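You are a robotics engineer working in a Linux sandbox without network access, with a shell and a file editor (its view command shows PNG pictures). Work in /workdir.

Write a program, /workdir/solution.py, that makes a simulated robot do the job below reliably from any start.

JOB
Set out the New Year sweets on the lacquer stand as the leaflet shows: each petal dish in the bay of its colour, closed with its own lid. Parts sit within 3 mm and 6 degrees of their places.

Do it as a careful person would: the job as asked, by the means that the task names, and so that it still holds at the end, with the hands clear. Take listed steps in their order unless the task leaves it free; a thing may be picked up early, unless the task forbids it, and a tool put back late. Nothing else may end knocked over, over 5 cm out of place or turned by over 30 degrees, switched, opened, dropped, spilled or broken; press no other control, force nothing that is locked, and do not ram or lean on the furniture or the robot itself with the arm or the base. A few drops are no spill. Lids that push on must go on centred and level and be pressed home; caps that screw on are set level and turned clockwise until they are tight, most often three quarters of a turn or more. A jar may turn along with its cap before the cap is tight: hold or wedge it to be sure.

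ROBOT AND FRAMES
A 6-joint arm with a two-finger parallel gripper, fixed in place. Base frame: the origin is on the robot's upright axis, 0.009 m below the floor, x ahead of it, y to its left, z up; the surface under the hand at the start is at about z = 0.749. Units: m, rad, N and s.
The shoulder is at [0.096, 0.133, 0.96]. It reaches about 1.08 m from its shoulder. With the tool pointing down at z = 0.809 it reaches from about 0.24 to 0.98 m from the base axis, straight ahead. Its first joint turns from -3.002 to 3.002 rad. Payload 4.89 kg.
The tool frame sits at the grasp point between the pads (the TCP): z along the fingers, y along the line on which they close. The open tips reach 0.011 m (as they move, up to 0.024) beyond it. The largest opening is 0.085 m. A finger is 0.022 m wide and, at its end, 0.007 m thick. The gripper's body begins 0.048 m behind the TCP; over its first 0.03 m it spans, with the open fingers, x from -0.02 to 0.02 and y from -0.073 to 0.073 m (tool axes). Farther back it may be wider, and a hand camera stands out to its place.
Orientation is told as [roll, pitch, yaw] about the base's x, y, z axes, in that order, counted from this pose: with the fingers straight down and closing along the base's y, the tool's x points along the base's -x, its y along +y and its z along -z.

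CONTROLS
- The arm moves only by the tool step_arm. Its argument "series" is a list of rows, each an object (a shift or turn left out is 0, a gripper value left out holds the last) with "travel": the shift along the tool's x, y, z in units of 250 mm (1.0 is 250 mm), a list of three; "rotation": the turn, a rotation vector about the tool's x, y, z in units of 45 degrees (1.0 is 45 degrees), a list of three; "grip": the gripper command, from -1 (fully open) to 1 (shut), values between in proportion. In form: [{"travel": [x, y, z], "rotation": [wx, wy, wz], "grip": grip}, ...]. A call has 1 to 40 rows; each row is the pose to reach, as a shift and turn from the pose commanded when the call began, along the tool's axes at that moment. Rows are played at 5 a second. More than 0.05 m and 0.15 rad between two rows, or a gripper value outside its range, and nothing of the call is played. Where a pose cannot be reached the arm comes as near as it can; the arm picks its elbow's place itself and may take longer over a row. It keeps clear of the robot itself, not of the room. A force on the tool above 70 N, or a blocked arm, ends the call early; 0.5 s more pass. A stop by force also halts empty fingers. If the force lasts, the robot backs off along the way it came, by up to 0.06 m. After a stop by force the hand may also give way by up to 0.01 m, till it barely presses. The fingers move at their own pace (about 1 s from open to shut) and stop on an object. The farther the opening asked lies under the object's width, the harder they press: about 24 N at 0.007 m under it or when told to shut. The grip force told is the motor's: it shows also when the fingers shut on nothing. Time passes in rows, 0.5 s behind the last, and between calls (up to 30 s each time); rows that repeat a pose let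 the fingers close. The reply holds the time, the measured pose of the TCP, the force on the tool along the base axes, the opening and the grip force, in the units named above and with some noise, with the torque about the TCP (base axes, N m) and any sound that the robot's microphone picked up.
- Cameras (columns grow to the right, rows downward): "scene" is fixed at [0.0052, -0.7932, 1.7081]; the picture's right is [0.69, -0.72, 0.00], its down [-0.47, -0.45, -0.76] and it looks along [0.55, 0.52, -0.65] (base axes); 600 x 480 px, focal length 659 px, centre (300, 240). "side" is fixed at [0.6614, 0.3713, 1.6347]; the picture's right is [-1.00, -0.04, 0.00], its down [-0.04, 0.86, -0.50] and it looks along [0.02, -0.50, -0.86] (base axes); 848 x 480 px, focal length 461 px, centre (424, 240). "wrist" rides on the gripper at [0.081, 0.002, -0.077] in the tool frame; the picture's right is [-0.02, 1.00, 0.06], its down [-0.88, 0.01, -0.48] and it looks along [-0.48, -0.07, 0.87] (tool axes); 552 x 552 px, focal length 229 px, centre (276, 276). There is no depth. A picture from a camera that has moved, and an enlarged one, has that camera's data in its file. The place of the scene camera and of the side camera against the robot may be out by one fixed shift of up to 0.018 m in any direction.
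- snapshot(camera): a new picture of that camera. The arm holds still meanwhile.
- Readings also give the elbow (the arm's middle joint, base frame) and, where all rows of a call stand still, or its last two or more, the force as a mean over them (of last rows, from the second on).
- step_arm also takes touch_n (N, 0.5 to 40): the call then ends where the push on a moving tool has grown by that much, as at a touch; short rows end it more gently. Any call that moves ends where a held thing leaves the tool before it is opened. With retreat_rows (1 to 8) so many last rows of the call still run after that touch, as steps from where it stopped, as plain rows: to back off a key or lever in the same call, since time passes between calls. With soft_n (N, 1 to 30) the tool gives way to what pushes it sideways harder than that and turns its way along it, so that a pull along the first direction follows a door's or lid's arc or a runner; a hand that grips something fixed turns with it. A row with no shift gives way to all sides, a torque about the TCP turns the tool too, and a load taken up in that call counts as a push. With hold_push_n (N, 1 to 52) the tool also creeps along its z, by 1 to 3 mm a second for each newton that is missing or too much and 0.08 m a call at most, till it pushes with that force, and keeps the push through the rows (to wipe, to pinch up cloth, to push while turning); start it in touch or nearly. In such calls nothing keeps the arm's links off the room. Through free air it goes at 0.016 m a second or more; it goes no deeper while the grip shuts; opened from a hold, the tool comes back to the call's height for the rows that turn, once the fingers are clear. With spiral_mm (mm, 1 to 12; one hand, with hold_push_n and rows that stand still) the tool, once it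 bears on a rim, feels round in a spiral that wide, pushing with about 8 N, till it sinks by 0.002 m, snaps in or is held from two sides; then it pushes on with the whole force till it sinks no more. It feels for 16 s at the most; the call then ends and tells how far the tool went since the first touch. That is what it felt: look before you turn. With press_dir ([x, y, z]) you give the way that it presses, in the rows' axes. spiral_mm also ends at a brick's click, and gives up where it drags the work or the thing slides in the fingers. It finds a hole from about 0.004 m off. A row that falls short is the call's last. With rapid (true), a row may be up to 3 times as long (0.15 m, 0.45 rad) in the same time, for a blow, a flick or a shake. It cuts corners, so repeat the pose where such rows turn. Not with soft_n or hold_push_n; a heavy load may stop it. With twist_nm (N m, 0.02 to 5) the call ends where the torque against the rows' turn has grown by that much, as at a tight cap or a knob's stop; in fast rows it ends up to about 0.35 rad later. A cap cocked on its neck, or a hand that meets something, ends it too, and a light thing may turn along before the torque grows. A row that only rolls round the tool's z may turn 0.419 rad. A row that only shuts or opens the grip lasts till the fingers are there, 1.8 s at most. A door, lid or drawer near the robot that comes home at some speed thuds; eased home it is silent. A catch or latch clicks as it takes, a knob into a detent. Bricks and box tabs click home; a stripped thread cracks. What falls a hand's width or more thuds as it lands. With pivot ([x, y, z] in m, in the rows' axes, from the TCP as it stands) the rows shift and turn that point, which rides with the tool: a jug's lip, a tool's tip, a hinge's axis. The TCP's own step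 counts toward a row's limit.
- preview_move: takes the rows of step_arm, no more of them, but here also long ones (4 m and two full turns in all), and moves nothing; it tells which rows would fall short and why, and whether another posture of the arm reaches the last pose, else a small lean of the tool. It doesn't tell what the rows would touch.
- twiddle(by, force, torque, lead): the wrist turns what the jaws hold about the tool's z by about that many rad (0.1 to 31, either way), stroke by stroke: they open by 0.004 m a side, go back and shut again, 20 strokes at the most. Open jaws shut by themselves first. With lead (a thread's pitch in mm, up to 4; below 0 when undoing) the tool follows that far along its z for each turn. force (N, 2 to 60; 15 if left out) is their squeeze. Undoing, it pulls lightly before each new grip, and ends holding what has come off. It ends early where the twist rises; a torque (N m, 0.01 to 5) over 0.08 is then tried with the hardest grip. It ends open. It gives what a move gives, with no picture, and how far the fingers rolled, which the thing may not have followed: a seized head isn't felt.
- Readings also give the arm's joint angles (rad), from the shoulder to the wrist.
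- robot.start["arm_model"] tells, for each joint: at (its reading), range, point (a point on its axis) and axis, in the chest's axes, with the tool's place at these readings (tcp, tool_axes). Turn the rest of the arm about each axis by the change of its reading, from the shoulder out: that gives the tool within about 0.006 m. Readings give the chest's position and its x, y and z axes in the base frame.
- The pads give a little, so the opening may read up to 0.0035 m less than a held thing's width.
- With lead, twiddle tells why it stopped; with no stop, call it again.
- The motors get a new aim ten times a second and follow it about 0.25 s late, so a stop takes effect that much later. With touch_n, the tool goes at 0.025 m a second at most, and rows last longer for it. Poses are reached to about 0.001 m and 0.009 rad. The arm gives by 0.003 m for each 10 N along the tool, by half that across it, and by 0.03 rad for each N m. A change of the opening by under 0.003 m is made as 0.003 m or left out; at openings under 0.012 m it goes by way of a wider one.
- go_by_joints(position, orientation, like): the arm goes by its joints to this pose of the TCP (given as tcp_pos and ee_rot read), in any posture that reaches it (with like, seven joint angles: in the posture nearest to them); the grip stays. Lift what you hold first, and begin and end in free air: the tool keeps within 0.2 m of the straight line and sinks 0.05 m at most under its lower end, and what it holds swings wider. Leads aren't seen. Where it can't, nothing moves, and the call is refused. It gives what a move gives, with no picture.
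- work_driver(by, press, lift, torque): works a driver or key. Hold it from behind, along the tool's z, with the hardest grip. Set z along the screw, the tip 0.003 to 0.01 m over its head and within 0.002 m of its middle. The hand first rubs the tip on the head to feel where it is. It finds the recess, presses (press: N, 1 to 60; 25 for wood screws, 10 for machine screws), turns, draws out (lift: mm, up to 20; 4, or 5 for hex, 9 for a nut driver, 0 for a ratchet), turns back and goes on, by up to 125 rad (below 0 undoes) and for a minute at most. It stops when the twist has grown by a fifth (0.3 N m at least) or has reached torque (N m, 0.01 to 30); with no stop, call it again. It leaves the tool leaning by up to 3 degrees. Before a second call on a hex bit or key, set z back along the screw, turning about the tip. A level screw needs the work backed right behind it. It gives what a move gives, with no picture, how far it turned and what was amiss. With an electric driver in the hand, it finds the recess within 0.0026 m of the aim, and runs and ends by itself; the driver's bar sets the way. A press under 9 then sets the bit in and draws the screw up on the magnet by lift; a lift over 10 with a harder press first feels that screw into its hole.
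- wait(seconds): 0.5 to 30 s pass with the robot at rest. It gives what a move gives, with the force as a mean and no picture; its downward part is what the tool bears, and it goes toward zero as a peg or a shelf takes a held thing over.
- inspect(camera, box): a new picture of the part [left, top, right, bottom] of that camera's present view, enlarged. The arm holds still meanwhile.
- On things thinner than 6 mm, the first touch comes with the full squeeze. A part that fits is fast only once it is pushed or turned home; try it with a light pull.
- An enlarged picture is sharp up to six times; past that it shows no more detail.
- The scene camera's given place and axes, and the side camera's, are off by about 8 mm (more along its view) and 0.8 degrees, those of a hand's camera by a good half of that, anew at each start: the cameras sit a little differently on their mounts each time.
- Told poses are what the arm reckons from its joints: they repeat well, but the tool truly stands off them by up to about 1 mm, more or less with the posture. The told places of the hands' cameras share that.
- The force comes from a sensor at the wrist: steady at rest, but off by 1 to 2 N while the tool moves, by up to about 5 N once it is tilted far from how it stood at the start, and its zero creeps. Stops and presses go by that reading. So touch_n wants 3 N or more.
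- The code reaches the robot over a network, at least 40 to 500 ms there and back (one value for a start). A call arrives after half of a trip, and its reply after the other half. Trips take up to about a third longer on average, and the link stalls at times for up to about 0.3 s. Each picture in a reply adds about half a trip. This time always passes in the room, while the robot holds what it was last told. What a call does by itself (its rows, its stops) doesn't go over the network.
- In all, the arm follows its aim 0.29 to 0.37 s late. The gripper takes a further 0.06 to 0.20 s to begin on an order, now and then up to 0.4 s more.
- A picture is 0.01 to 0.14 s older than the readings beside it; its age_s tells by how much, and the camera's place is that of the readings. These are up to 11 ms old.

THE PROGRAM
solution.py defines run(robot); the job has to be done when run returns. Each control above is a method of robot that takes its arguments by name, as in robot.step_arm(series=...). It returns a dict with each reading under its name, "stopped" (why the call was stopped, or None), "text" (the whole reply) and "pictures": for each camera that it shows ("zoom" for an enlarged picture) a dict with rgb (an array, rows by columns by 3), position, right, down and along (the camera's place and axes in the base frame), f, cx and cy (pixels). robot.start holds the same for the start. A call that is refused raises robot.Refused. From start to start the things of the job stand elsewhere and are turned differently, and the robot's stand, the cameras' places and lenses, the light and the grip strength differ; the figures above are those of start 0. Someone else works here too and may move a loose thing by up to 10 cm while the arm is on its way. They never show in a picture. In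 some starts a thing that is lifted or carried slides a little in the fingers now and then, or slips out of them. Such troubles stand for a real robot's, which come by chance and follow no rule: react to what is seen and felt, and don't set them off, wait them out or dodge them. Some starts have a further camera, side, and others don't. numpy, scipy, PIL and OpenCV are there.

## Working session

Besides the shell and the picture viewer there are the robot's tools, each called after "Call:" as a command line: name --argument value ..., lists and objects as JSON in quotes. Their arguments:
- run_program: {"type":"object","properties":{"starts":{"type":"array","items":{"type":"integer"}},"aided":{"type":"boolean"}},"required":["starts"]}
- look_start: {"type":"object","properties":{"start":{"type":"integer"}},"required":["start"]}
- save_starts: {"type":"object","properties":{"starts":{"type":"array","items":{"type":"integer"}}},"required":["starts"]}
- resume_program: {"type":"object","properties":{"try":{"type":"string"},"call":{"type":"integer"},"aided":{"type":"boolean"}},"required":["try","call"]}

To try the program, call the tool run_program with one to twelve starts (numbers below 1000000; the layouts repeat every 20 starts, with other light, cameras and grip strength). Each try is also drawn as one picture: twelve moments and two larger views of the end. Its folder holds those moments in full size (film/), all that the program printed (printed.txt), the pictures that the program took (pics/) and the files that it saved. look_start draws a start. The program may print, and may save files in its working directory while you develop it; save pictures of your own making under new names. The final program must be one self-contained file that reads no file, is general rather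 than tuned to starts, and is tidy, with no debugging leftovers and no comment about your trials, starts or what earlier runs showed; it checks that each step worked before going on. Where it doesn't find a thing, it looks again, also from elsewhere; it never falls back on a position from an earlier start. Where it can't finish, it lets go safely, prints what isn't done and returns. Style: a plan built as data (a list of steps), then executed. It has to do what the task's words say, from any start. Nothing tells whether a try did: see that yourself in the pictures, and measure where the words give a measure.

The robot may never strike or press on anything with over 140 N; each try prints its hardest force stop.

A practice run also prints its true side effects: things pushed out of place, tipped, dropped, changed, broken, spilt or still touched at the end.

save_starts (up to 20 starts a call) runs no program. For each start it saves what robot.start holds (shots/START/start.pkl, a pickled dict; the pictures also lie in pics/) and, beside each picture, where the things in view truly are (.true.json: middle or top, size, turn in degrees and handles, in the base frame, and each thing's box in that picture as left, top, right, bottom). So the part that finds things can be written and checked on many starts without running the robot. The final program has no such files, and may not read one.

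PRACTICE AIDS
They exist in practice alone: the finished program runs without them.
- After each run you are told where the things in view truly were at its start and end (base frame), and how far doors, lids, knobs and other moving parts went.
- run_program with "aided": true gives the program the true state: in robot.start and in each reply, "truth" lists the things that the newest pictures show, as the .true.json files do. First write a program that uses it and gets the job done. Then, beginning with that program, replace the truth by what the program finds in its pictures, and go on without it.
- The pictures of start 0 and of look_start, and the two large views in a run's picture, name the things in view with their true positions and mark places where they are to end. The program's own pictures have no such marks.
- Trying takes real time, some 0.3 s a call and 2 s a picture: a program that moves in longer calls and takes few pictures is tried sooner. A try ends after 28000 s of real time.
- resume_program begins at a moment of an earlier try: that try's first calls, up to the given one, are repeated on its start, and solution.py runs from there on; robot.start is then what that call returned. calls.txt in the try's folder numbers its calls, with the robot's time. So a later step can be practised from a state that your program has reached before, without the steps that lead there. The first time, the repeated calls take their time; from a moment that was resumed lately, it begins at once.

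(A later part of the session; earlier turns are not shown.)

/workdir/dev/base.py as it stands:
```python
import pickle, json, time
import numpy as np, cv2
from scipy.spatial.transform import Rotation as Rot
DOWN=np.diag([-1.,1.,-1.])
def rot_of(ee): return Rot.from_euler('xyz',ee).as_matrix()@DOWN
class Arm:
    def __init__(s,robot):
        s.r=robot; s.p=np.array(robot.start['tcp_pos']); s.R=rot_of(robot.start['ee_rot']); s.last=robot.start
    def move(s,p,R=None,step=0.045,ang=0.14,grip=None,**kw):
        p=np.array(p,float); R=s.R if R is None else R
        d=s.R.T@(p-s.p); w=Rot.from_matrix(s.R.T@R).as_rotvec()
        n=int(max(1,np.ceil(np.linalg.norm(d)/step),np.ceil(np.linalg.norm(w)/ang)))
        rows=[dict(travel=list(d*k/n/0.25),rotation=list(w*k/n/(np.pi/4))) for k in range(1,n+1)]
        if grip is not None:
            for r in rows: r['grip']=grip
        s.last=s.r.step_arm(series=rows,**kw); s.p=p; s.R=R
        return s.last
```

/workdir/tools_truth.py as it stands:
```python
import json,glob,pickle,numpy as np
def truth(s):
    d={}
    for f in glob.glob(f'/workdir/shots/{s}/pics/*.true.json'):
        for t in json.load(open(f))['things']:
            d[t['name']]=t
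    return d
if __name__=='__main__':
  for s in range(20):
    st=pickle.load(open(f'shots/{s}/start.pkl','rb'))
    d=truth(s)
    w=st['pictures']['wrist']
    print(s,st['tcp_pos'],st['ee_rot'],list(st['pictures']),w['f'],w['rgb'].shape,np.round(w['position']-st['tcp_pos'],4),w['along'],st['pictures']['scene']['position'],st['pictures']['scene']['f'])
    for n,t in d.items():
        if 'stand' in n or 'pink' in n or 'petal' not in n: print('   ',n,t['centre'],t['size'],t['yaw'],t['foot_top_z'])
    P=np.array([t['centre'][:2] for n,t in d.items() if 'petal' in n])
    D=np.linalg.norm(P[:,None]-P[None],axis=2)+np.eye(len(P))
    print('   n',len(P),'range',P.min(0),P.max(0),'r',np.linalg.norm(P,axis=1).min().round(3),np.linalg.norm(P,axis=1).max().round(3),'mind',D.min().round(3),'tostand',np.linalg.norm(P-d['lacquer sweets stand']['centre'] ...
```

```bash
cd /workdir; ls -R runs/002_start0; cat runs/002_start0/calls.txt; head -c 1500 runs/002_start0/printed.txt; python3 -c "
import pickle
o=pickle.load(open('runs/002_start0/out.pkl','rb'))
for k,v in o.items():
  for c,p in v.items(): print(k,c,{a:(b if a!='rgb' else b.shape) for a,b in p.items()})
"
```

```text
runs/002_start0:
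calls.txt
film
film.png
out.pkl
pics
printed.txt
solution.py

runs/002_start0/film:
00_0s.png
01_0s.png
02_0s.png
03_5s.png
04_5s.png
05_5s.png
06_5s.png
07_5s.png
08_5s.png
09_9s.png
10_9s.png
11_9s.png

runs/002_start0/pics:
000_scene.json
000_scene.png
000_side.json
000_side.png
000_wrist.json
000_wrist.png
001_zoom.json
001_zoom.png
002_zoom.json
002_zoom.png
003_zoom.json
003_zoom.png
004_zoom.json
004_zoom.png
006_wrist.json
006_wrist.png
008_wrist.json
008_wrist.png
009_zoom.json
009_zoom.png
010_zoom.json
010_zoom.png
013_zoom.json
013_zoom.png
015_zoom.json
015_zoom.png
017_zoom.json
017_zoom.png
1 0.1 s inspect
2 0.1 s inspect
3 0.2 s inspect
4 0.3 s inspect
5 2.1 s step_arm
6 2.1 s snapshot
7 3.5 s step_arm
8 3.6 s snapshot
9 3.6 s inspect
10 3.7 s inspect
11 5.5 s step_arm
12 5.5 s inspect
13 7.1 s step_arm
14 7.2 s inspect
15 8.6 s step_arm
16 8.6 s inspect
[{'name': 'lacquer sweets stand', 'centre': [0.655, -0.121, 0.762], 'size': [0.275, 0.274, 0.027], 'yaw': -99.0, 'tilt': 0, 'foot_top_z': [0.749, 0.776]}, {'name': 'pink petal dish', 'centre': [0.415, -0.196, 0.768], 'size': [0.083, 0.054, 0.038], 'yaw': -49.0, 'tilt': 0, 'foot_top_z': [0.749, 0.787]}, {'name': 'pink petal lid', 'centre': [0.79, -0.375, 0.765], 'size': [0.083, 0.054, 0.032], 'yaw': -178.0, 'tilt': 0, 'foot_top_z': [0.749, 0.781]}, {'name': 'yellow petal dish', 'centre': [0.643, -0.353, 0.768], 'size': [0.083, 0.054, 0.038], 'yaw': 42.0, 'tilt': 0, 'foot_top_z': [0.749, 0.787]}, {'name': 'yellow petal lid', 'centre': [0.579, 0.211, 0.765], 'size': [0.083, 0.054, 0.032], 'yaw': 62.0, 'tilt': 0, 'foot_top_z': [0.749, 0.781]}, {'name': 'green petal dish', 'centre': [0.832, -0.275, 0.768], 'size': [0.083, 0.054, 0.038], 'yaw': -57.0, 'tilt': 0, 'foot_top_z': [0.749, 0.787]}, {'name': 'green petal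 lid', 'centre': [0.877, -0.105, 0.765], 'size': [0.083, 0.054, 0.032], 'yaw': -92.0, 'tilt': 0, 'foot_top_z': [0.749, 0.781]}, {'name': 'blue petal dish', 'centre': [0.809, 0.178, 0.768], 'size': [0.083, 0.054, 0.038], 'yaw': 143.0, 'tilt': 0, 'foot_top_z': [0.749, 0.787]}, {'name': 'blue petal lid', 'centre': [0.9, 0.088, 0.765], 'size': [0.083, 0.054, 0.032], 'yaw': -139.0, 'tilt': 0, 'foot_top_z': [0.749, 0.781]}, {'name': 'white petal dish', 'centre': [0.673, 0.098, 0.768], 'size': [0.083, 0.054, 0.038], 'yaw': 4.0, 'tilt': 0, 'foot_top_z': [0.749, 0.787]}, {'name': 'leaf zoom {'position': array([ 0.0052, -0.7932,  1.7081]), 'right': array([ 0.6896, -0.7242,  0.    ]), 'down': array([-0.4701, -0.4477, -0.7607]), 'along': array([ 0.5509,  0.5245, -0.6492]), 'f': 1291.9, 'cx': 12.2, 'cy': 352.7, 'age_s': 0.084, 'rgb': (480, 600, 3)}
leaf2 zoom {'position': array([ 0.0052, -0.7932,  1.7081]), 'right': array([ 0.6896, -0.7242,  0.    ]), 'down': array([-0.4701, -0.4477, -0.7607]), 'along': array([ 0.5509,  0.5245, -0.6492]), 'f': 2434.7, 'cx': -346.2, 'cy': 535.4, 'age_s': 0.097, 'rgb': (480, 600, 3)}
st zoom {'position': array([ 0.0052, -0.7932,  1.7081]), 'right': array([ 0.6896, -0.7242,  0.    ]), 'down': array([-0.4701, -0.4477, -0.7607]), 'along': array([ 0.5509,  0.5245, -0.6492]), 'f': 2472.7, 'cx': 356.2, 'cy': 56.2, 'age_s': 0.044, 'rgb': (480, 600, 3)}
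pt zoom {'position': array([ 0.0052, -0.7932,  1.7081]), 'right': array([ 0.6896, -0.7242,  0.    ]), 'down': array([-0.4701, -0.4477, -0.7607]), 'along': array([ 0.5509,  0.5245, -0.6492]), 'f': 3043.4, 'cx': -207.7, 'cy': -276.9, 'age_s': 0.057, 'rgb': (480, 600, 3)}
w1 wrist {'position': array([ 0.5794, -0.1184,  1.0258]), 'right': array([ 0.0244,  0.9978, -0.0617]), 'down': array([0.8784, 0.0081, 0.478 ]), 'along': array([ 0.4774, -0.0659, -0.8762]), 'f': 228.9, 'cx': 276.0, 'cy': 276.0, 'age_s': 0.039, 'rgb': (552, 552, 3)}
w2 wrist {'position': array([ 0.6104, -0.1181,  0.9356]), 'right': array([ 0.0242,  0.9977, -0.0634]), 'down': array([0.8778, 0.0091, 0.4788]), 'along': array([ 0.4783, -0.0673, -0.8756]), 'f': 228.9, 'cx': 276.0, 'cy': 276.0, 'age_s': 0.03, 'rgb': (552, 552, 3)}
w3 zoom {'position': array([ 0.6103, -0.118 ,  0.9355]), 'right': array([ 0.0242,  0.9977, -0.0634]), 'down': array([0.8777, 0.0091, 0.479 ]), 'along': array([ 0.4785, -0.0672, -0.8755]), 'f': 421.1, 'cx': 276.0, 'cy': 415.8, 'age_s': 0.043, 'rgb': (552, 552, 3)}
w4 zoom {'position': array([ 0.6103, -0.118 ,  0.9354]), 'right': array([ 0.0242,  0.9977, -0.0633]), 'down': array([0.8777, 0.0091, 0.4791]), 'along': array([ 0.4786, -0.0672, -0.8754]), 'f': 1263.4, 'cx': 552.0, 'cy': 1081.9, 'age_s': 0.056, 'rgb': (552, 552, 3)}
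w5 zoom {'position': array([0.6295, 0.1015, 0.916 ]), 'right': array([ 0.0245,  0.9976, -0.0652]), 'down': array([0.8775, 0.0098, 0.4795]), 'along': array([ 0.479 , -0.0689, -0.8751]), 'f': 631.7, 'cx': 276.0, 'cy': 430.6, 'age_s': 0.035, 'rgb': (552, 552, 3)}
w6 zoom {'position': array([0.5295, 0.214 , 0.9156]), 'right': array([ 0.0247,  0.9976, -0.0642]), 'down': array([0.8767, 0.0093, 0.481 ]), 'along': array([ 0.4805, -0.0681, -0.8744]), 'f': 631.7, 'cx': 276.0, 'cy': 430.6, 'age_s': 0.055, 'rgb': (552, 552, 3)}
w7 zoom {'position': array([0.4191, 0.2139, 0.8557]), 'right': array([ 0.0242,  0.9977, -0.0632]), 'down': array([0.8764, 0.0092, 0.4816]), 'along': array([ 0.4811, -0.067 , -0.8741]), 'f': 701.9, 'cx': 245.3, 'cy': -73.6, 'age_s': 0.036, 'rgb': (552, 552, 3)}
```

```bash
cd /workdir; cat > dev/mont.py <<'E'
import sys
from PIL import Image
def mont(files,out,cols=3,scale=1):
    ims=[Image.open(f).convert('RGB') if isinstance(f,str) else Image.fromarray(f) for f in files]
    ims=[i.resize((int(i.width*scale),int(i.height*scale)),Image.LANCZOS) for i in ims] if scale!=1 else ims
    w=max(i.width for i in ims);h=max(i.height for i in ims)
    rows=(len(ims)+cols-1)//cols
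    m=Image.new('RGB',(w*cols,h*rows))
    for k,i in enumerate(ims): m.paste(i,(w*(k%cols),h*(k//cols)))
    m.save(out)
if __name__=='__main__':
    mont(sys.argv[4:],sys.argv[1],int(sys.argv[2]),float(sys.argv[3]))
E
p=runs/002_start0/pics; python3 dev/mont.py /tmp/a.png 2 1 $p/00[1-4]_zoom.png;  python3 dev/mont.py /tmp/b.png 3 1 $p/008_wrist.png $p/009_zoom.png $p/01*_zoom.png
```

```text
(no output)
```

View /tmp/a.png

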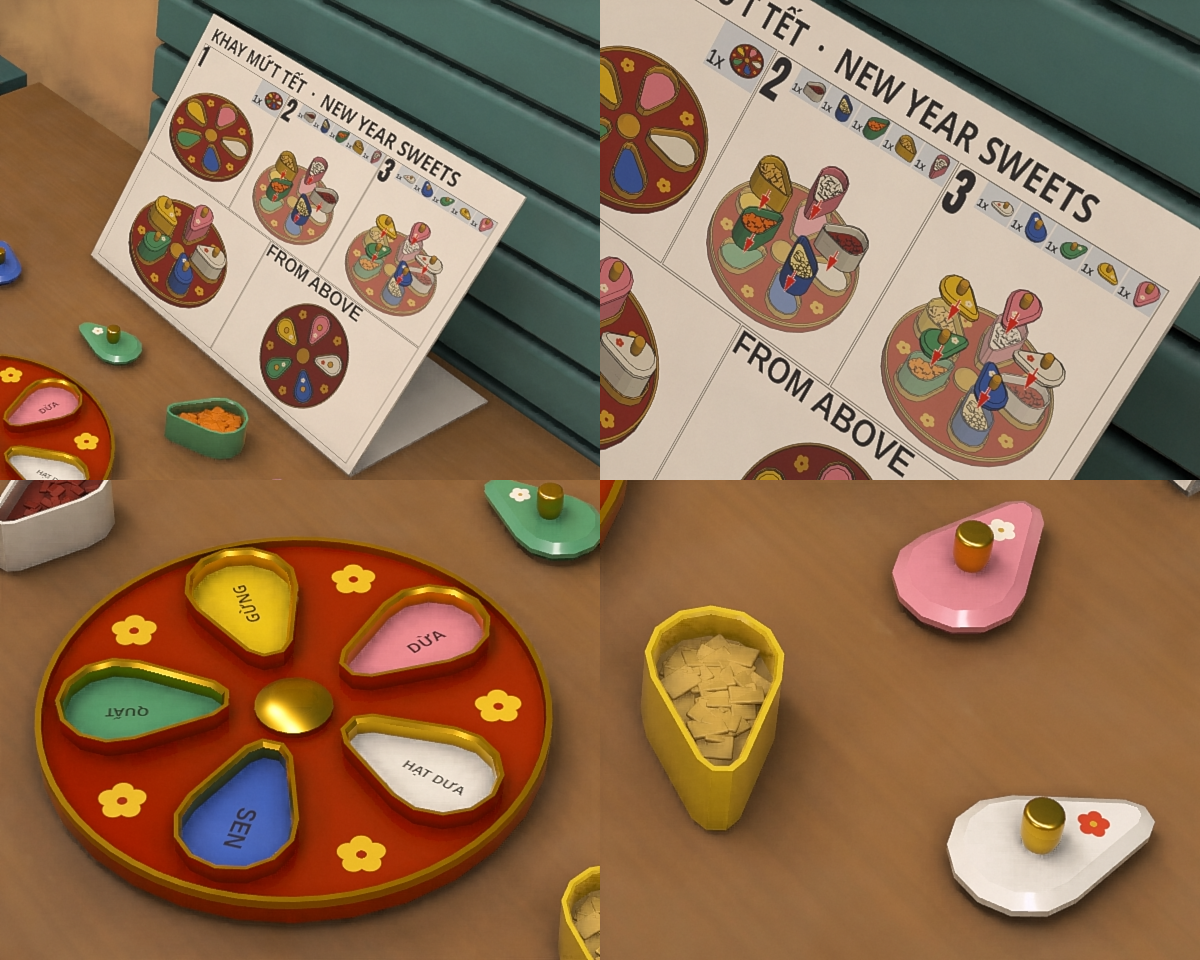

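View /tmp/b.png

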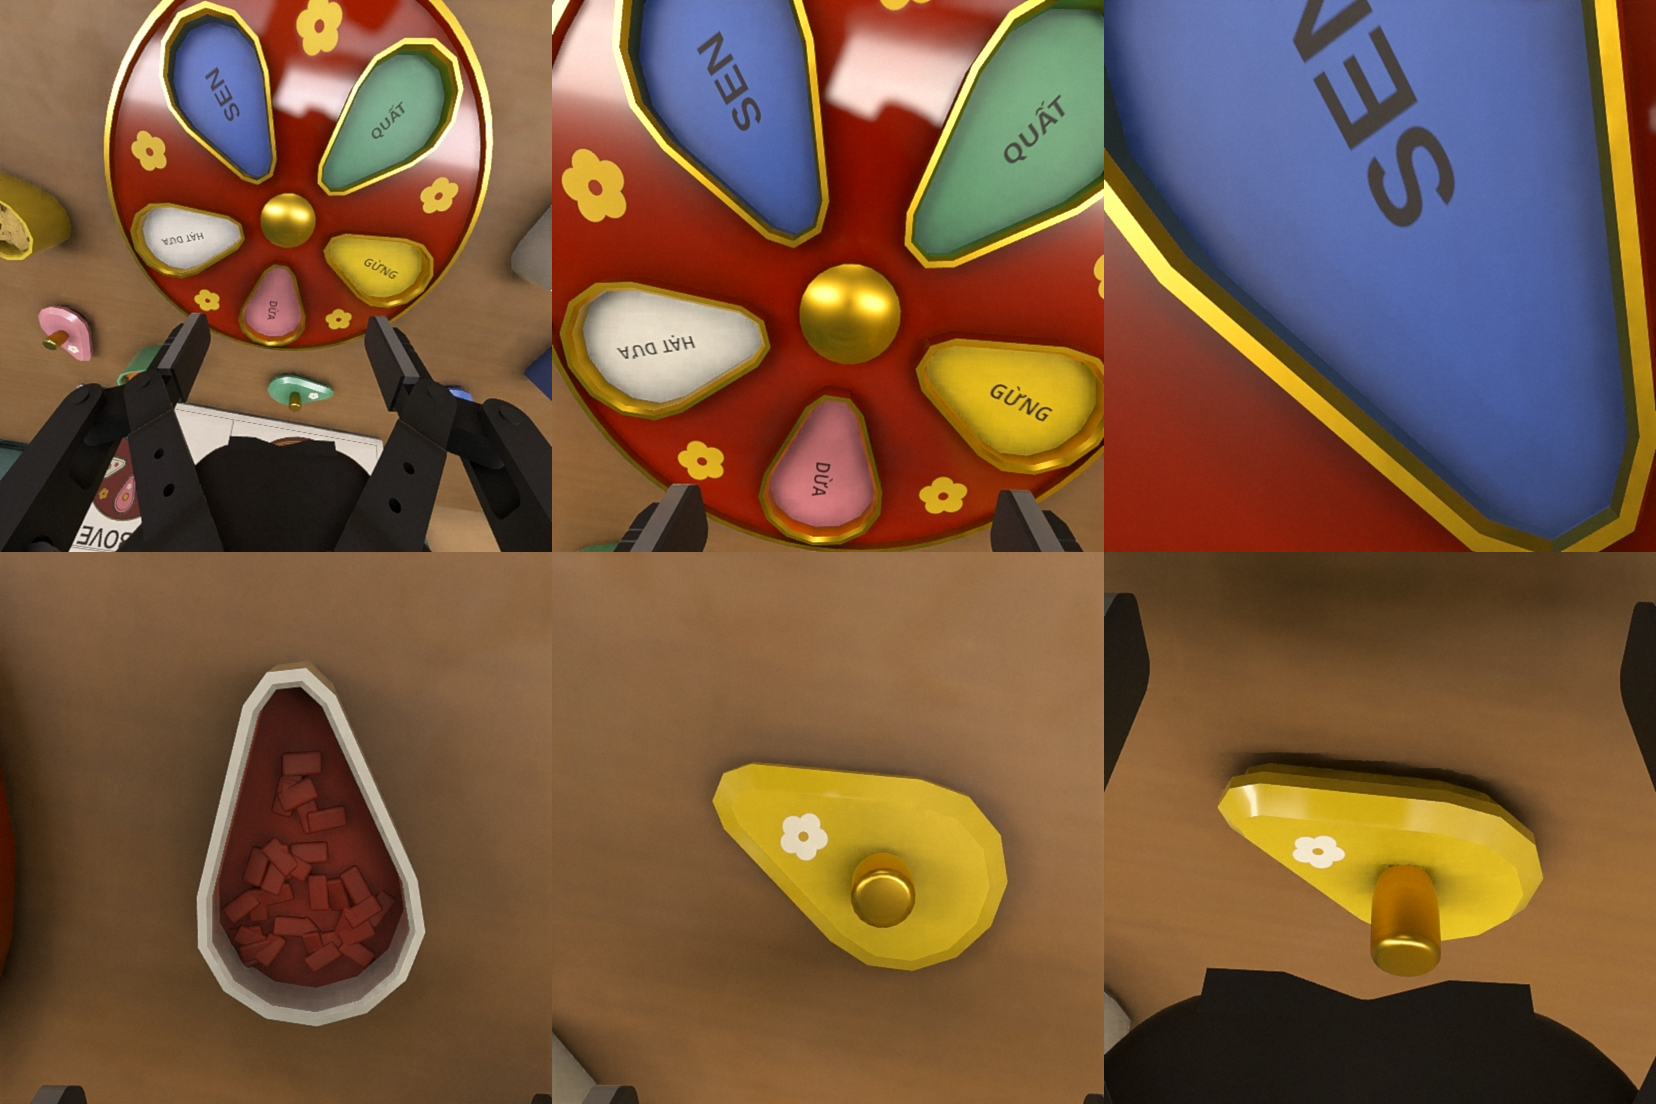

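```bash
cd /workdir; python3 - <<'E'
import pickle,numpy as np
from tools_truth import truth
for s in range(20):
    st=pickle.load(open(f'shots/{s}/start.pkl','rb'))
    m=st['arm_model']; d=truth(s)
    o=np.array(st['chest position'])+np.array(st['chest axes']).T@m['point'][0]
    far=sorted([(round(float(np.linalg.norm(np.array(t['centre'][:2])-o[:2])),3),n[:5]+n[-4:],round(float((t['yaw']-np.degrees(np.arctan2(t['centre'][1],t['centre'][0]-o[0]))+180)%360-180))) for n,t in d.items()])
    print(s,o.round(3),np.round(m['at'],2),far[0],far[-2:])
print(m)
E
python3 -c "
from PIL import Image
for cam,(w,h) in dict(side=(848,480)).items():
  im=Image.new('RGB',(w*2,h*4))
  for i in range(8):
    im.paste(Image.open(f'shots/{i+10}/pics/000_{cam}.png'),(w*(i%2),h*(i//2)))
  im.save(f'/tmp/m_{cam}.png')
"
```

```text
0 [ 0.06 -0.    0.96] [-0.27 -0.01  0.    1.73  1.71  1.57 -0.27] (0.405, 'pink dish', -20) [(0.824, 'green lid', -85), (0.845, 'blue  lid', -145)]
1 [0.06 0.   0.96] [-0.03  0.07  0.    1.77  1.83  1.57 -0.02] (0.56, 'yello lid', 161) [(0.836, 'whitedish', 29), (0.852, 'white lid', 89)]
2 [0.06 0.   0.96] [0.5  0.15 0.   1.82 1.96 1.57 0.5 ] (0.57, 'yello lid', -115) [(0.88, 'green lid', 117), (0.892, 'blue dish', -3)]
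3 [ 0.06 -0.    0.96] [-0.06 -0.06  0.    1.8   1.73  1.57 -0.06] (0.613, 'lacqutand', -81) [(0.843, 'blue  lid', 64), (0.891, 'yellodish', 152)]
4 [ 0.06 -0.    0.96] [ 0.37 -0.29  0.    1.97  1.68  1.57  0.37] (0.516, 'whitedish', -29) [(0.846, 'pink dish', -103), (0.881, 'pink  lid', -104)]
5 [0.06 0.   0.96] [1.05 0.02 0.   1.94 1.96 1.57 1.05] (0.527, 'lacqutand', 17) [(0.806, 'white lid', 47), (0.831, 'yello lid', 81)]
6 [ 0.06 -0.    0.96] [-0.06 -0.01  0.    1.75  1.75  1.57 -0.06] (0.531, 'blue dish', 156) [(0.804, 'blue  lid', -80), (0.872, 'yello lid', 23)]
7 [0.06 0.   0.96] [-0.23  0.13  0.    1.64  1.77  1.57 -0.23] (0.44, 'greendish', 160) [(0.801, 'yellodish', 24), (0.838, 'whitedish', -17)]
8 [ 0.06 -0.    0.96] [0.12 0.07 0.   1.93 2.   1.57 0.12] (0.443, 'yello lid', 23) [(0.927, 'white lid', -64), (0.956, 'pink dish', 36)]
9 [0.06 0.   0.96] [-0.8  -0.1   0.    2.08  1.98  1.57 -0.8 ] (0.42, 'greendish', -158) [(0.796, 'yellodish', 130), (0.814, 'pink  lid', 8)]
10 [ 0.06 -0.    0.96] [0.27 0.19 0.   1.63 1.82 1.57 0.27] (0.529, 'whitedish', 109) [(0.852, 'greendish', -4), (0.854, 'blue  lid', -82)]
11 [0.06 0.   0.96] [-0.65  0.14  0.    1.6   1.74  1.57 -0.65] (0.528, 'yello lid', -160) [(0.848, 'pink  lid', 96), (0.866, 'yellodish', 75)]
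12 [ 0.06 -0.    0.96] [-0.16  0.16  0.    1.75  1.92  1.57 -0.16] (0.451, 'blue dish', -58) [(0.872, 'pink  lid', 3), (0.873, 'green lid', -53)]
13 [ 0.06 -0.    0.96] [0.05 0.03 0.   1.87 1.9  1.57 0.05] (0.558, 'whitedish', -154) [(0.811, 'greendish', 26), (0.814, 'yellodish', -163)]
14 [0.06 0.   0.96] [-0.45  0.    0.    1.93  1.94  1.57 -0.45] (0.34, 'pink dish', 124) [(0.782, 'blue  lid', -148), (0.806, 'yello lid', -129)]
15 [0.06 0.   0.96] [ 0.76 -0.13  0.    2.07  1.94  1.57  0.76] (0.446, 'greendish', 122) [(0.857, 'yellodish', -133), (0.874, 'whitedish', 152)]
16 [0.06 0.   0.96] [ 0.89 -0.1   0.    2.01  1.92  1.57  0.89] (0.466, 'whitedish', 129) [(0.791, 'green lid', -117), (0.798, 'pink  lid', -158)]
17 [ 0.06 -0.    0.96] [-0.61 -0.23  0.    2.17  1.94  1.57 -0.61] (0.486, 'yello lid', -171) [(0.815, 'pink dish', -4), (0.843, 'greendish', 177)]
18 [0.06 0.   0.96] [0.63 0.05 0.   1.85 1.9  1.57 0.63] (0.473, 'pink dish', 156) [(0.78, 'yello lid', 13), (0.856, 'green lid', 31)]
19 [ 0.06 -0.    0.96] [-1.37  0.23  0.    1.51  1.74  1.57 -1.37] (0.454, 'pink  lid', -11) [(0.807, 'pink dish', -95), (0.866, 'white lid', 131)]
{'at': [-1.36694, 0.23038, 0.0, 1.50796, 1.7394, 1.57027, -1.36712], 'range': [[-2.96706, 2.96706], [-1.65806, 1.95477], [0.0, 0.0], [0.03491, 2.86234], [-1.15192, 4.76475], [-2.96706, 2.96706], [-3.05433, 3.05433]], 'point': [[0.06, 0.0, 0.0], [0.1951, 0.0279, 0.0], [0.1951, 0.0279, 0.0], [0.0865, -0.0936, 0.4138], [0.1648, -0.4721, 0.3483], [0.2891, -0.4464, 0.3483], [0.3094, -0.5444, 0.2484]], 'axis': [[0.0, 0.0, 1.0], [0.9793, 0.2025, 0.0], [0.0, 0.0, 0.0], [0.9793, 0.2025, 0.0], [-0.9793, -0.2025, 0.0], [-0.2025, 0.9793, -0.0008], [0.0007, -0.0007, -1.0]], 'slides': [False, False, False, False, False, False, False], 'tcp': [0.3095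, -0.5445, 0.1064], 'tool_axes': [[-1.0, -0.0001, -0.0007], [-0.0001, 1.0, -0.0007], [0.0007, -0.0007, -1.0]]}
```

View /tmp/m_side.png

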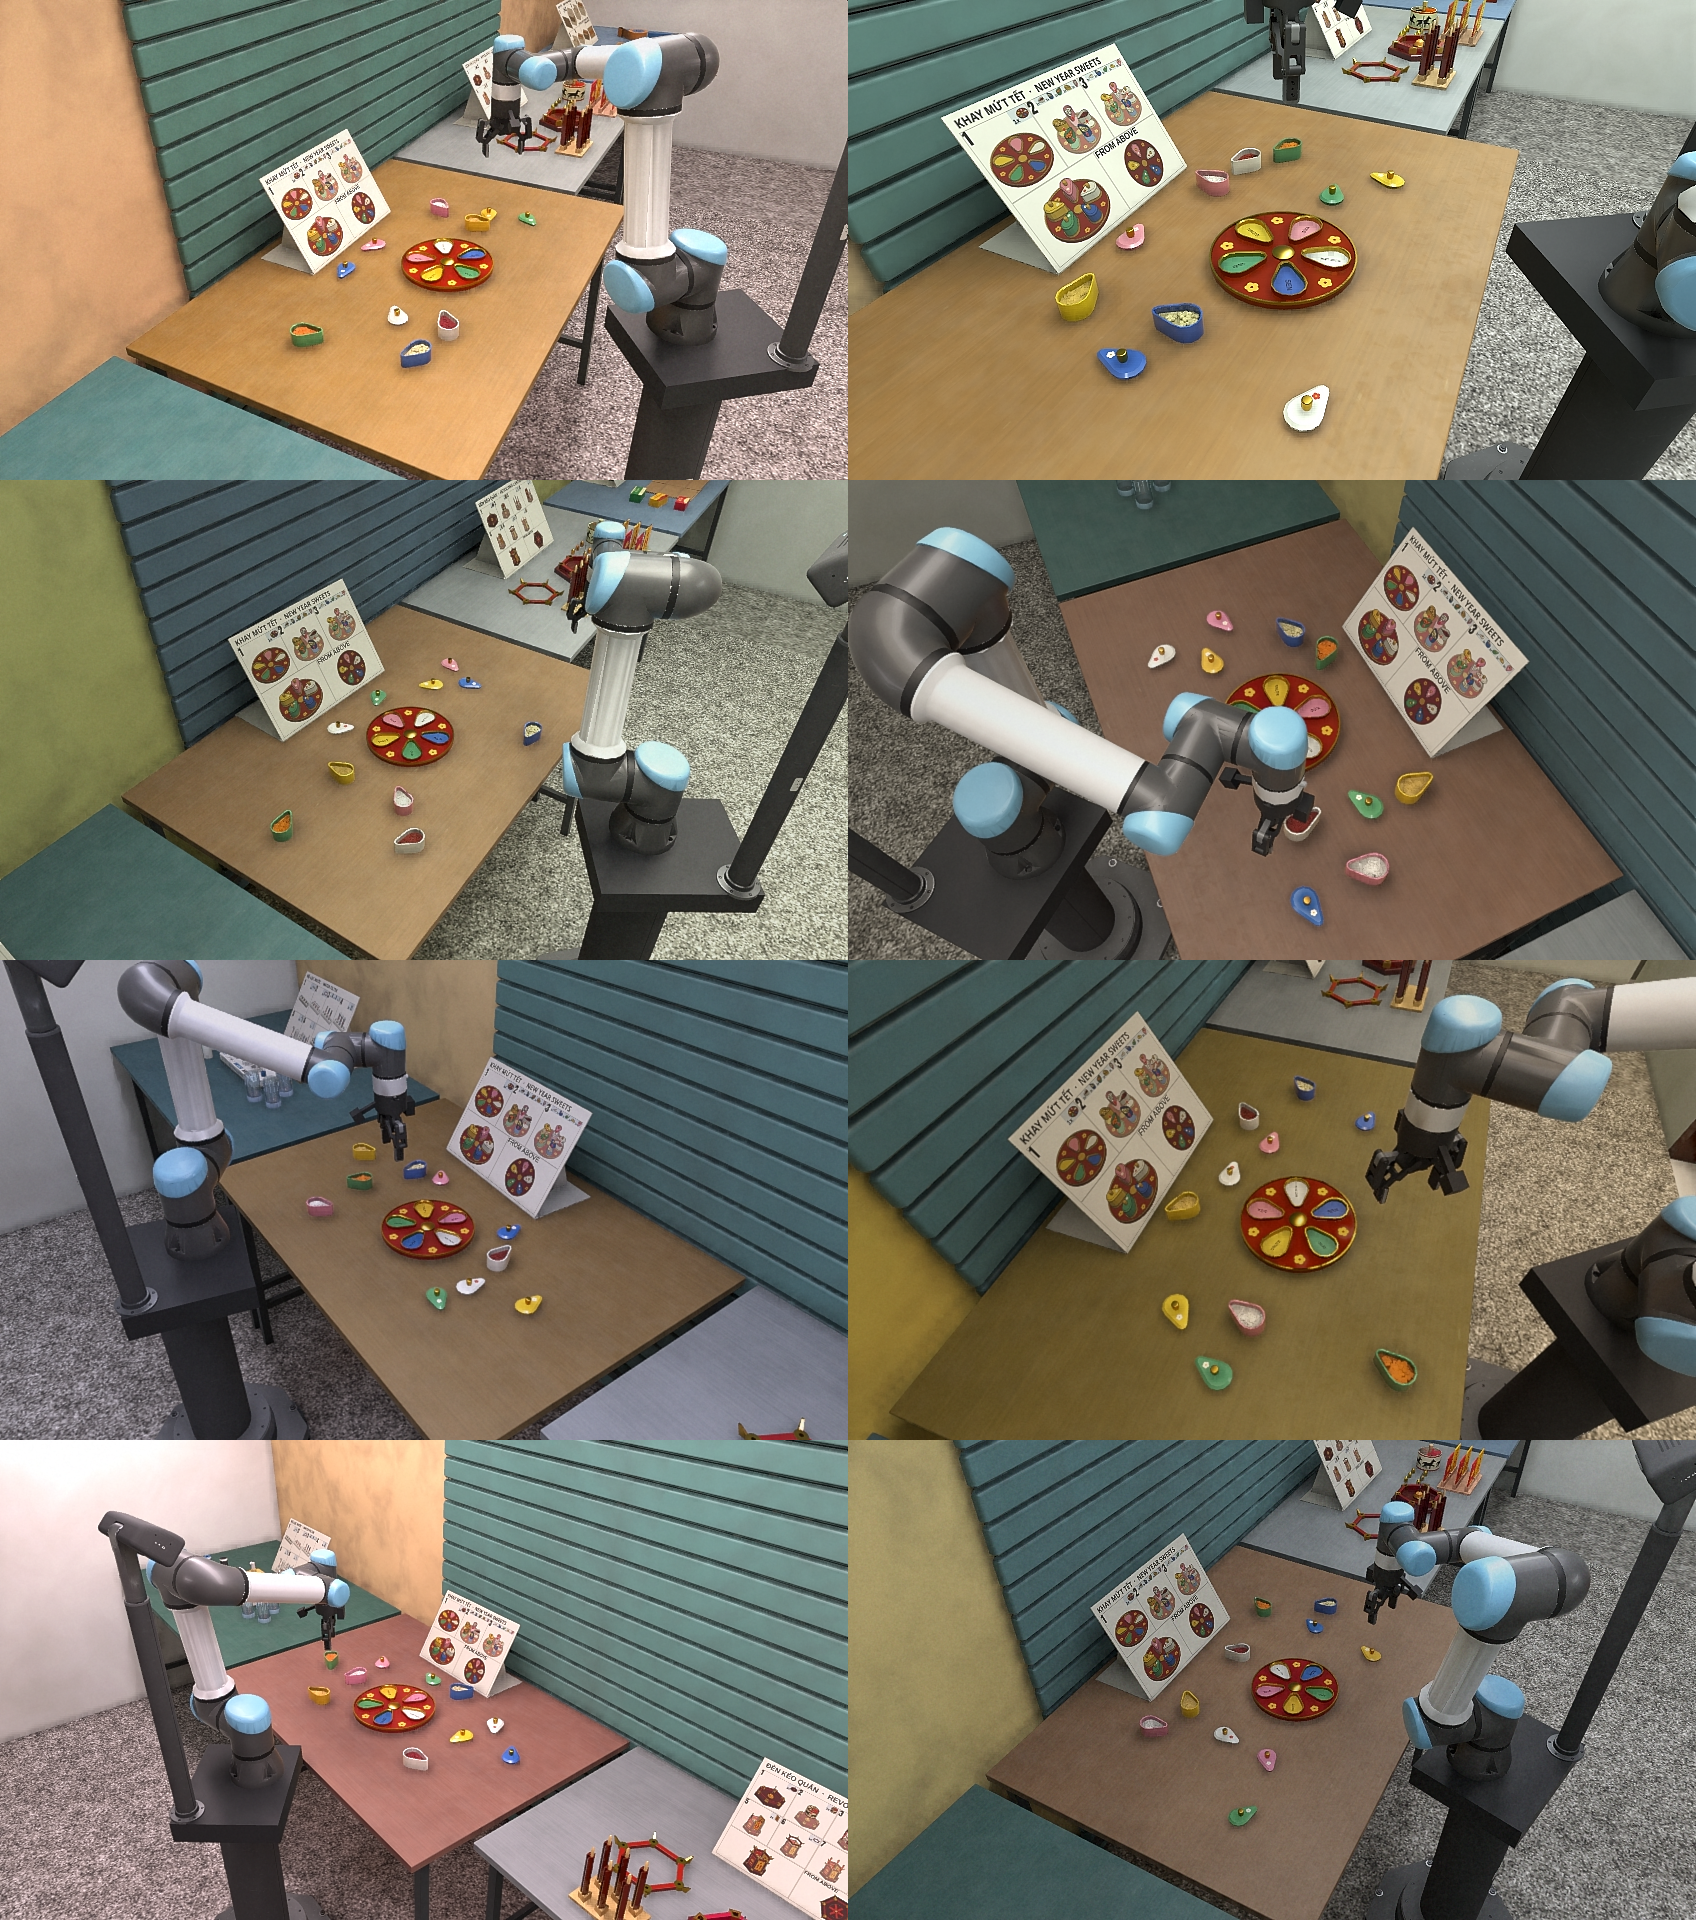

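```bash
cd /workdir; cat >> dev/base.py <<'E'
def yawR(yaw,pitch=0,roll=0):
    return Rot.from_euler('xyz',[roll,pitch,yaw]).as_matrix()@DOWN
class Eye:
    def __init__(s,robot,arm):
        s.r=robot; s.a=arm; w=robot.start['pictures']['wrist']
        s.Rc=arm.R.T@np.array([w['right'],w['down'],w['along']]).T; s.pc=arm.R.T@(w['position']-arm.p); s.f=w['f']; s.log=[]
    def zoom(s,P,rad,tag):
        p=np.array(s.a.last['tcp_pos']); R=rot_of(s.a.last['ee_rot'])
        t=np.linspace(0,6.28,24); pts=np.array(P)+np.c_[rad*np.cos(t),rad*np.sin(t),0*t]
        pts=np.r_[pts+[0,0,.015],pts-[0,0,.015]]
        q=(pts-(p+R@s.pc))@(R@s.Rc); uv=276+s.f*q[:,:2]/q[:,2:]
        lo=np.clip(uv.min(0),0,552); hi=np.clip(uv.max(0),0,552)
        r=s.r.inspect(camera='wrist',box=[int(lo[0]),int(lo[1]),int(hi[0]),int(hi[1])])
        s.log.append((tag,r)); return r
    def fixed(s,cam,P,rad,tag):
        c=s.r.start['pictures'][cam]; q=np.array([c['right'],c['down'],c['along']])@(np.array(P)-c['position'])
        u=c['cx']+c['f']*q[0]/q[2]; v=c['cy']+c['f']*q[1]/q[2]; k=c['f']*rad/q[2]
        try:
            r=s.r.inspect(camera=cam,box=[int(u-k),int(v-k),int(u+k),int(v+k)]); s.log.append((tag,r))
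        except s.r.Refused as e: print('refused',e)
E
cat dev/base.py > solution.py; cat >> solution.py <<'E'
def run(robot):
    a=Arm(robot); e=Eye(robot,a); T={t['name']:t for t in robot.start['truth']}
    def view(P,yaw,pitch,roll,off,rad,tag):
        R=yawR(np.radians(yaw),np.radians(pitch),np.radians(roll))
        o=Rot.from_euler('z',yaw,degrees=True).apply(off)
        r=a.move(np.array(P)+o-R@e.pc,R)
        if r['stopped']: print(r['text'])
        a.last=robot.wait(seconds=0.5)
        print(tag,np.round(np.array(a.last['tcp_pos'])-a.p,4),np.round(Rot.from_matrix(a.R.T@rot_of(a.last['ee_rot'])).as_rotvec(),4),a.last['joint angles'])
        e.zoom(P,rad,tag)
    S=T['lacquer sweets stand']['centre']
    for yaw,pitch,roll,off in [(0,0,0,(-.03,0,.3)),(0,25,0,(0,0,.24)),(0,-15,0,(-.14,0,.2)),(0,0,20,(0,-.08,.22)),(0,0,-20,(0,.08,.22)),(70,0,0,(-.02,0,.2)),(140,0,0,(-.02,0,.2)),(0,0,0,(-.02,0,.2)),(-70,0,0,(-.02,0,.2)),(-140,0,0,(-.02,0,.2))]:
        view(S,yaw,pitch,roll,off,0.14,'stand')
    # the blue bay
    B=np.array(S)+Rot.from_euler('z',-153,degrees=True).apply([0.078,0,0.005])
    for yaw,pitch,roll,off in [(-140,0,0,(-.07,0,.14)),(-70,0,0,(-.07,0,.14)),(0,0,0,(-.08,0,.13)),(0,0,0,(0,0,.16)),(70,0,0,(-.07,0,.14)),(140,0,0,(-.07,0,.14))]:
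        view(B,yaw,pitch,roll,off,0.06,'bay')
    D=T['white petal dish']['centre']
    for yaw,pitch,roll,off in [(140,0,0,(-.07,0,.15)),(70,0,0,(-.09,0,.14)),(0,0,0,(-.09,0,.14)),(0,0,0,(0,0,.16)),(-70,0,0,(-.07,0,.14)),(-140,0,0,(-.07,0,.14))]:
        view(D,yaw,pitch,roll,off,0.048,'dish')
    L=T['yellow petal lid']['centre']
    for yaw,pitch,roll,off in [(-140,0,0,(-.07,0,.15)),(-70,0,0,(-.09,0,.14)),(-28,-30,0,(-.24,0,.07)),(0,0,0,(0,0,.16)),(70,0,0,(-.07,0,.14)),(140,0,0,(-.07,0,.14))]:
        view(L,yaw,pitch,roll,off,0.048,'lid')
    y=np.radians(T['yellow petal lid']['yaw']); K=np.array(L)+0.008*np.array([np.cos(y),np.sin(y),0])
    R=yawR(y); a.move([K[0],K[1],0.83],R,grip=0.2); e.zoom([K[0],K[1],0.78],0.06,'pre')
    r=a.move([K[0],K[1],0.79],R,touch_n=5); print(r['text'])
    r=a.move(a.p,R,grip=1); print(r['text']); e.zoom([K[0],K[1],0.765],0.055,'held')
    r=a.move(a.p+[0,0,0.2],R); print(r['text']); e.zoom(a.p-[0,0,.025],0.055,'held')
    r=a.move([0.6,0.0,1.1],yawR(0)); 
    for roll in (50,65,100):
        r=a.move([0.6,0.0,1.1],yawR(0,0,np.radians(roll))); print(r['text']); e.fixed('side',a.p+a.R[:,2]*.025,0.05,'under')
    pickle.dump(e.log,open('out.pkl','wb'))
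E
```

```text
(no output)
```

Call:
run_program --starts '[0]' --aided true

```text
start 0: the program ran to its end; ended at 112 s after 98 calls; force stops 0; side effects: km lid1 is still touched; picture: runs/003_start0/film.png
truly, at the start (base frame, m): lacquer sweets stand middle [0.655, -0.121, 0.762], turned -99.0 degrees; pink petal dish middle [0.415, -0.196, 0.768], turned -49.0 degrees; pink petal lid middle [0.79, -0.375, 0.765], turned -178.0 degrees; yellow petal dish middle [0.643, -0.353, 0.768], turned 42.0 degrees; yellow petal lid middle [0.579, 0.211, 0.765], turned 62.0 degrees; green petal dish middle [0.832, -0.275, 0.768], turned -57.0 degrees; green petal lid middle [0.877, -0.105, 0.765], turned -92.0 degrees; blue petal dish middle [0.809, 0.178, 0.768], turned 143.0 degrees; blue petal lid middle [0.9, 0.088, 0.765], turned -139.0 degrees; white petal dish middle [0.673, 0.098, 0.768], turned 4.0 degrees; white petal lid middle [0.69, -0.481, 0.765], turned 153.0 degrees
truly, at the end (base frame, m): lacquer sweets stand middle [0.655, -0.121, 0.762], turned -99.0 degrees; pink petal dish middle [0.415, -0.196, 0.768], turned -49.0 degrees; pink petal lid middle [0.79, -0.375, 0.765], turned -178.0 degrees; yellow petal dish middle [0.643, -0.353, 0.768], turned 42.0 degrees; yellow petal lid middle [0.592, 0.024, 1.104], turned 0.0 degrees; green petal dish middle [0.832, -0.275, 0.768], turned -57.0 degrees; green petal lid middle [0.877, -0.105, 0.765], turned -92.0 degrees; blue petal dish middle [0.809, 0.178, 0.768], turned 143.0 degrees; blue petal lid middle [0.9, 0.088, 0.765], turned -139.0 degrees; white petal dish middle [0.673, 0.098, 0.768], turned 4.0 degrees; white petal lid middle [0.69, -0.481, 0.765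], turned 153.0 degrees
 -0.004, 1.082]
wrist_force: [0.2, 0.0, 0.0]
moment: [0.04, 0.05, 0.04]
finger_gap: 0.0344
grip_force: 0.0
joint angles: [0.155, 0.492, 0.0, 1.962, 2.459, 1.569, -0.929]
elbow: [0.257, 0.0379, 1.3349]
joints allow a turn about the tool's z of: [3.84, -2.094]
chest position: [0.0, -0.0002, 0.9601]
chest axes: [[1.0, 0.0, 0.0], [0.0, 1.0, 0.0], [0.0, 0.0, 1.0]]
t: 102.5
tcp_pos: [0.583, 0.2178, 0.7896]
ee_rot: [-0.002, -0.004, 1.082]
wrist_force: [0.4, -0.1, -0.2]
mean force: [0.17, -0.21, -0.03]
moment: [0.04, 0.07, 0.04]
finger_gap: 0.0156
grip_force: 23.8
joint angles: [0.155, 0.492, 0.0, 1.962, 2.459, 1.569, -0.929]
elbow: [0.257, 0.0379, 1.3349]
joints allow a turn about the tool's z of: [3.84, -2.094]
chest position: [0.0, -0.0002, 0.9601]
chest axes: [[1.0, 0.0, 0.0], [0.0, 1.0, 0.0], [0.0, 0.0, 1.0]]
t: 104.4
tcp_pos: [0.5826, 0.2179, 0.9896]
ee_rot: [-0.002, -0.004, 1.082]
wrist_force: [0.4, 0.0, -1.1]
moment: [0.0, 0.07, 0.03]
finger_gap: 0.0156
grip_force: 23.9
joint angles: [0.155, 0.202, 0.0, 1.749, 1.953, 1.569, -0.929]
elbow: [0.1433, 0.02, 1.3759]
joints allow a turn about the tool's z of: [3.84, -2.094]
chest position: [0.0, -0.0002, 0.9601]
chest axes: [[1.0, 0.0, 0.0], [0.0, 1.0, 0.0], [0.0, 0.0, 1.0]]
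t: 109.0
tcp_pos: [0.6, -0.0003, 1.1002]
ee_rot: [0.873, 0.0, 0.0]
wrist_force: [-3.4, 2.1, -0.3]
moment: [-0.25, -0.39, -0.29]
finger_gap: 0.0156
grip_force: 23.7
joint angles: [-0.567, 0.201, 0.0, 1.541, 1.171, 0.869, -0.784]
elbow: [0.1348, -0.04, 1.376]
joints allow a turn about the tool's z of: [3.84, -2.269]
chest position: [0.0, -0.0003, 0.9601]
chest axes: [[1.0, 0.0, 0.0], [0.0, 1.0, 0.0], [0.0, 0.0, 1.0]]
t: 110.2
tcp_pos: [0.6002, -0.0002, 1.1]
ee_rot: [1.134, 0.0, 0.0]
wrist_force: [-3.7, 3.5, -0.5]
moment: [-0.28, -0.32, -0.41]
finger_gap: 0.0156
grip_force: 24.2
joint angles: [-0.618, 0.293, 0.0, 1.501, 0.901, 0.74, -1.033]
elbow: [0.1639, -0.0648, 1.367]
joints allow a turn about the tool's z of: [4.014, -1.92]
chest position: [0.0, -0.0002, 0.9601]
chest axes: [[1.0, 0.0, 0.0], [0.0, 1.0, 0.0], [0.0, 0.0, 1.0]]
t: 112.1
tcp_pos: [0.6006, -0.0003, 1.1]
ee_rot: [1.743, 0.002, 0.0]
wrist_force: [-3.3, 6.9, -1.0]
moment: [0.19, 0.03, -0.33]
finger_gap: 0.0156
grip_force: 23.7
joint angles: [-0.644, 0.607, 0.0, 1.367, 0.122, 0.663, -1.794]
elbow: [0.258, -0.1399, 1.3091]
joints allow a turn about the tool's z of: [4.712, -1.222]
chest position: [0.0, -0.0002, 0.9601]
chest axes: [[1.0, 0.0, 0.0], [0.0, 1.0, 0.0], [0.0, 0.0, 1.0]]
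```

```bash
cd /workdir; head -30 runs/003_start0/printed.txt; python3 - <<'E'
import pickle,sys
sys.path.insert(0,'dev')
from mont import mont
L=pickle.load(open('runs/003_start0/out.pkl','rb'))
print([(i,t) for i,(t,r) in enumerate(L)])
g=lambda i:L[i][1]['pictures']['zoom']['rgb']
mont([g(i) for i in (1,10,12,13,17,24,28,30,31,32,33,19)],'/tmp/a.png',4,0.8)
E
```

```text
stand [ 0.0003  0.0002 -0.0004] [0. 0. 0.] [-0.394, 0.414, 0.0, 1.473, 1.887, 1.571, -0.394]
stand [ 0.0002  0.0003 -0.0002] [-0.002  -0.0013 -0.    ] [-0.346, 0.698, 0.0, 1.201, 1.487, 1.712, -0.316]
stand [ 0.0005  0.0001 -0.0002] [-0.0035  0.0018  0.0019] [-0.517, 0.218, 0.0, 2.058, 2.503, 1.44, -0.499]
stand [-0.0004  0.0004 -0.    ] [ 0.0001 -0.0026  0.0012] [-0.555, 0.628, 0.0, 1.33, 1.772, 1.274, -0.581]
stand [-0.0001 -0.0003  0.0001] [-0.0001  0.0007  0.0019] [-0.18, 0.545, 0.0, 1.534, 2.143, 1.915, -0.19]
stand [ 0.0004  0.0001 -0.0001] [-0.     -0.002  -0.0003] [-0.323, 0.438, 0.0, 1.717, 2.155, 1.569, -1.545]
stand [ 0.0002 -0.0004  0.0002] [ 0.      0.     -0.0005] [-0.389, 0.305, 0.0, 1.915, 2.22, 1.571, -2.833]
stand [-0.0001  0.0002  0.0001] [ 0.002  0.002 -0.002] [-0.387, 0.532, 0.0, 1.567, 2.098, 1.573, -0.389]
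stand [0.0001 0.0003 0.0001] [-0.002   0.002  -0.0047] [-0.496, 0.473, 0.0, 1.663, 2.136, 1.567, 0.721]
stand [ 0.0003  0.     -0.0002] [-0.002  -0.002  -0.0055] [-0.518, 0.332, 0.0, 1.878, 2.211, 1.573, 1.922]
bay [0.0003 0.0004 0.0001] [-0.002  -0.002  -0.0055] [-0.552, 0.368, 0.0, 2.011, 2.381, 1.573, 1.887]
bay [ 0.0003 -0.0002 -0.0001] [-0.002  -0.002  -0.0017] [-0.552, 0.389, 0.0, 1.976, 2.368, 1.571, 0.667]
bay [ 0.0006 -0.0003 -0.0005] [-0.004 -0.002  0.002] [-0.541, 0.405, 0.0, 1.99, 2.395, 1.567, -0.539]
bay [0.0001 0.0001 0.0002] [-0.003 -0.002  0.002] [-0.473, 0.496, 0.0, 1.735, 2.231, 1.567, -0.471]
bay [ 0.0006 -0.0003 -0.0002] [-0.     -0.001  -0.0033] [-0.517, 0.389, 0.0, 1.977, 2.365, 1.569, -1.742]
bay [ 0.0007  0.0001 -0.0003] [ 0.     -0.002   0.0015] [-0.527, 0.368, 0.0, 2.011, 2.377, 1.571, -2.969]
dish [ 0.0003 -0.0013 -0.0002] [ 0.     -0.002   0.0015] [-0.047, 0.49, 0.0, 1.775, 2.264, 1.569, -2.489]
dish [0.0005 0.0002 0.0002] [-0.     -0.004  -0.0033] [-0.077, 0.51, 0.0, 1.773, 2.285, 1.567, -1.302]
dish [-0.0004 -0.0002 -0.0001] [-0.    -0.003 -0.005] [-0.065, 0.494, 0.0, 1.801, 2.3, 1.571, -0.068]
dish [0.0001 0.     0.0001] [-0.    -0.003 -0.003] [-0.056, 0.641, 0.0, 1.487, 2.131, 1.571, -0.059]
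dish [ 0.0005 -0.0002  0.    ] [-0.004   0.005  -0.0057] [-0.079, 0.513, 0.0, 1.768, 2.283, 1.566, 1.136]
dish [ 0.0005 -0.      0.    ] [ 0.002  -0.     -0.0055] [-0.068, 0.496, 0.0, 1.798, 2.293, 1.571, 2.37]
lid [-0.0001 -0.0004 -0.0002] [ 0.002  -0.     -0.0055] [0.138, 0.37, 0.0, 1.979, 2.349, 1.569, 2.576]
lid [ 0.0001 -0.0001  0.0004] [ 0.002  -0.001   0.0023] [0.162, 0.405, 0.0, 1.958, 2.361, 1.574, 1.386]
lid [ 0.0001 -0.0003  0.0002] [ 0.0012 -0.0014 -0.0015] [0.531, 0.407, 0.0, 2.327, 3.028, 2.012, 0.951]
lid [-0.0006 -0.0001  0.    ] [-0.003 -0.004 -0.002] [0.12, 0.513, 0.0, 1.716, 2.232, 1.567, 0.119]
lid [ 0.0002 -0.0007  0.0001] [ 0.002  -0.004   0.0007] [0.157, 0.422, 0.0, 1.93, 2.356, 1.569, -1.065]
lid [ 0.0005 -0.0003 -0.0001] [ 0.002  -0.003   0.0035] [0.161, 0.403, 0.0, 1.962, 2.365, 1.567, -2.279]
t: 101.0
tcp_pos: [0.583, 0.2178, 0.7897]
[(0, 'stand'), (1, 'stand'), (2, 'stand'), (3, 'stand'), (4, 'stand'), (5, 'stand'), (6, 'stand'), (7, 'stand'), (8, 'stand'), (9, 'stand'), (10, 'bay'), (11, 'bay'), (12, 'bay'), (13, 'bay'), (14, 'bay'), (15, 'bay'), (16, 'dish'), (17, 'dish'), (18, 'dish'), (19, 'dish'), (20, 'dish'), (21, 'dish'), (22, 'lid'), (23, 'lid'), (24, 'lid'), (25, 'lid'), (26, 'lid'), (27, 'lid'), (28, 'pre'), (29, 'held'), (30, 'held'), (31, 'under'), (32, 'under'), (33, 'under')]
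```

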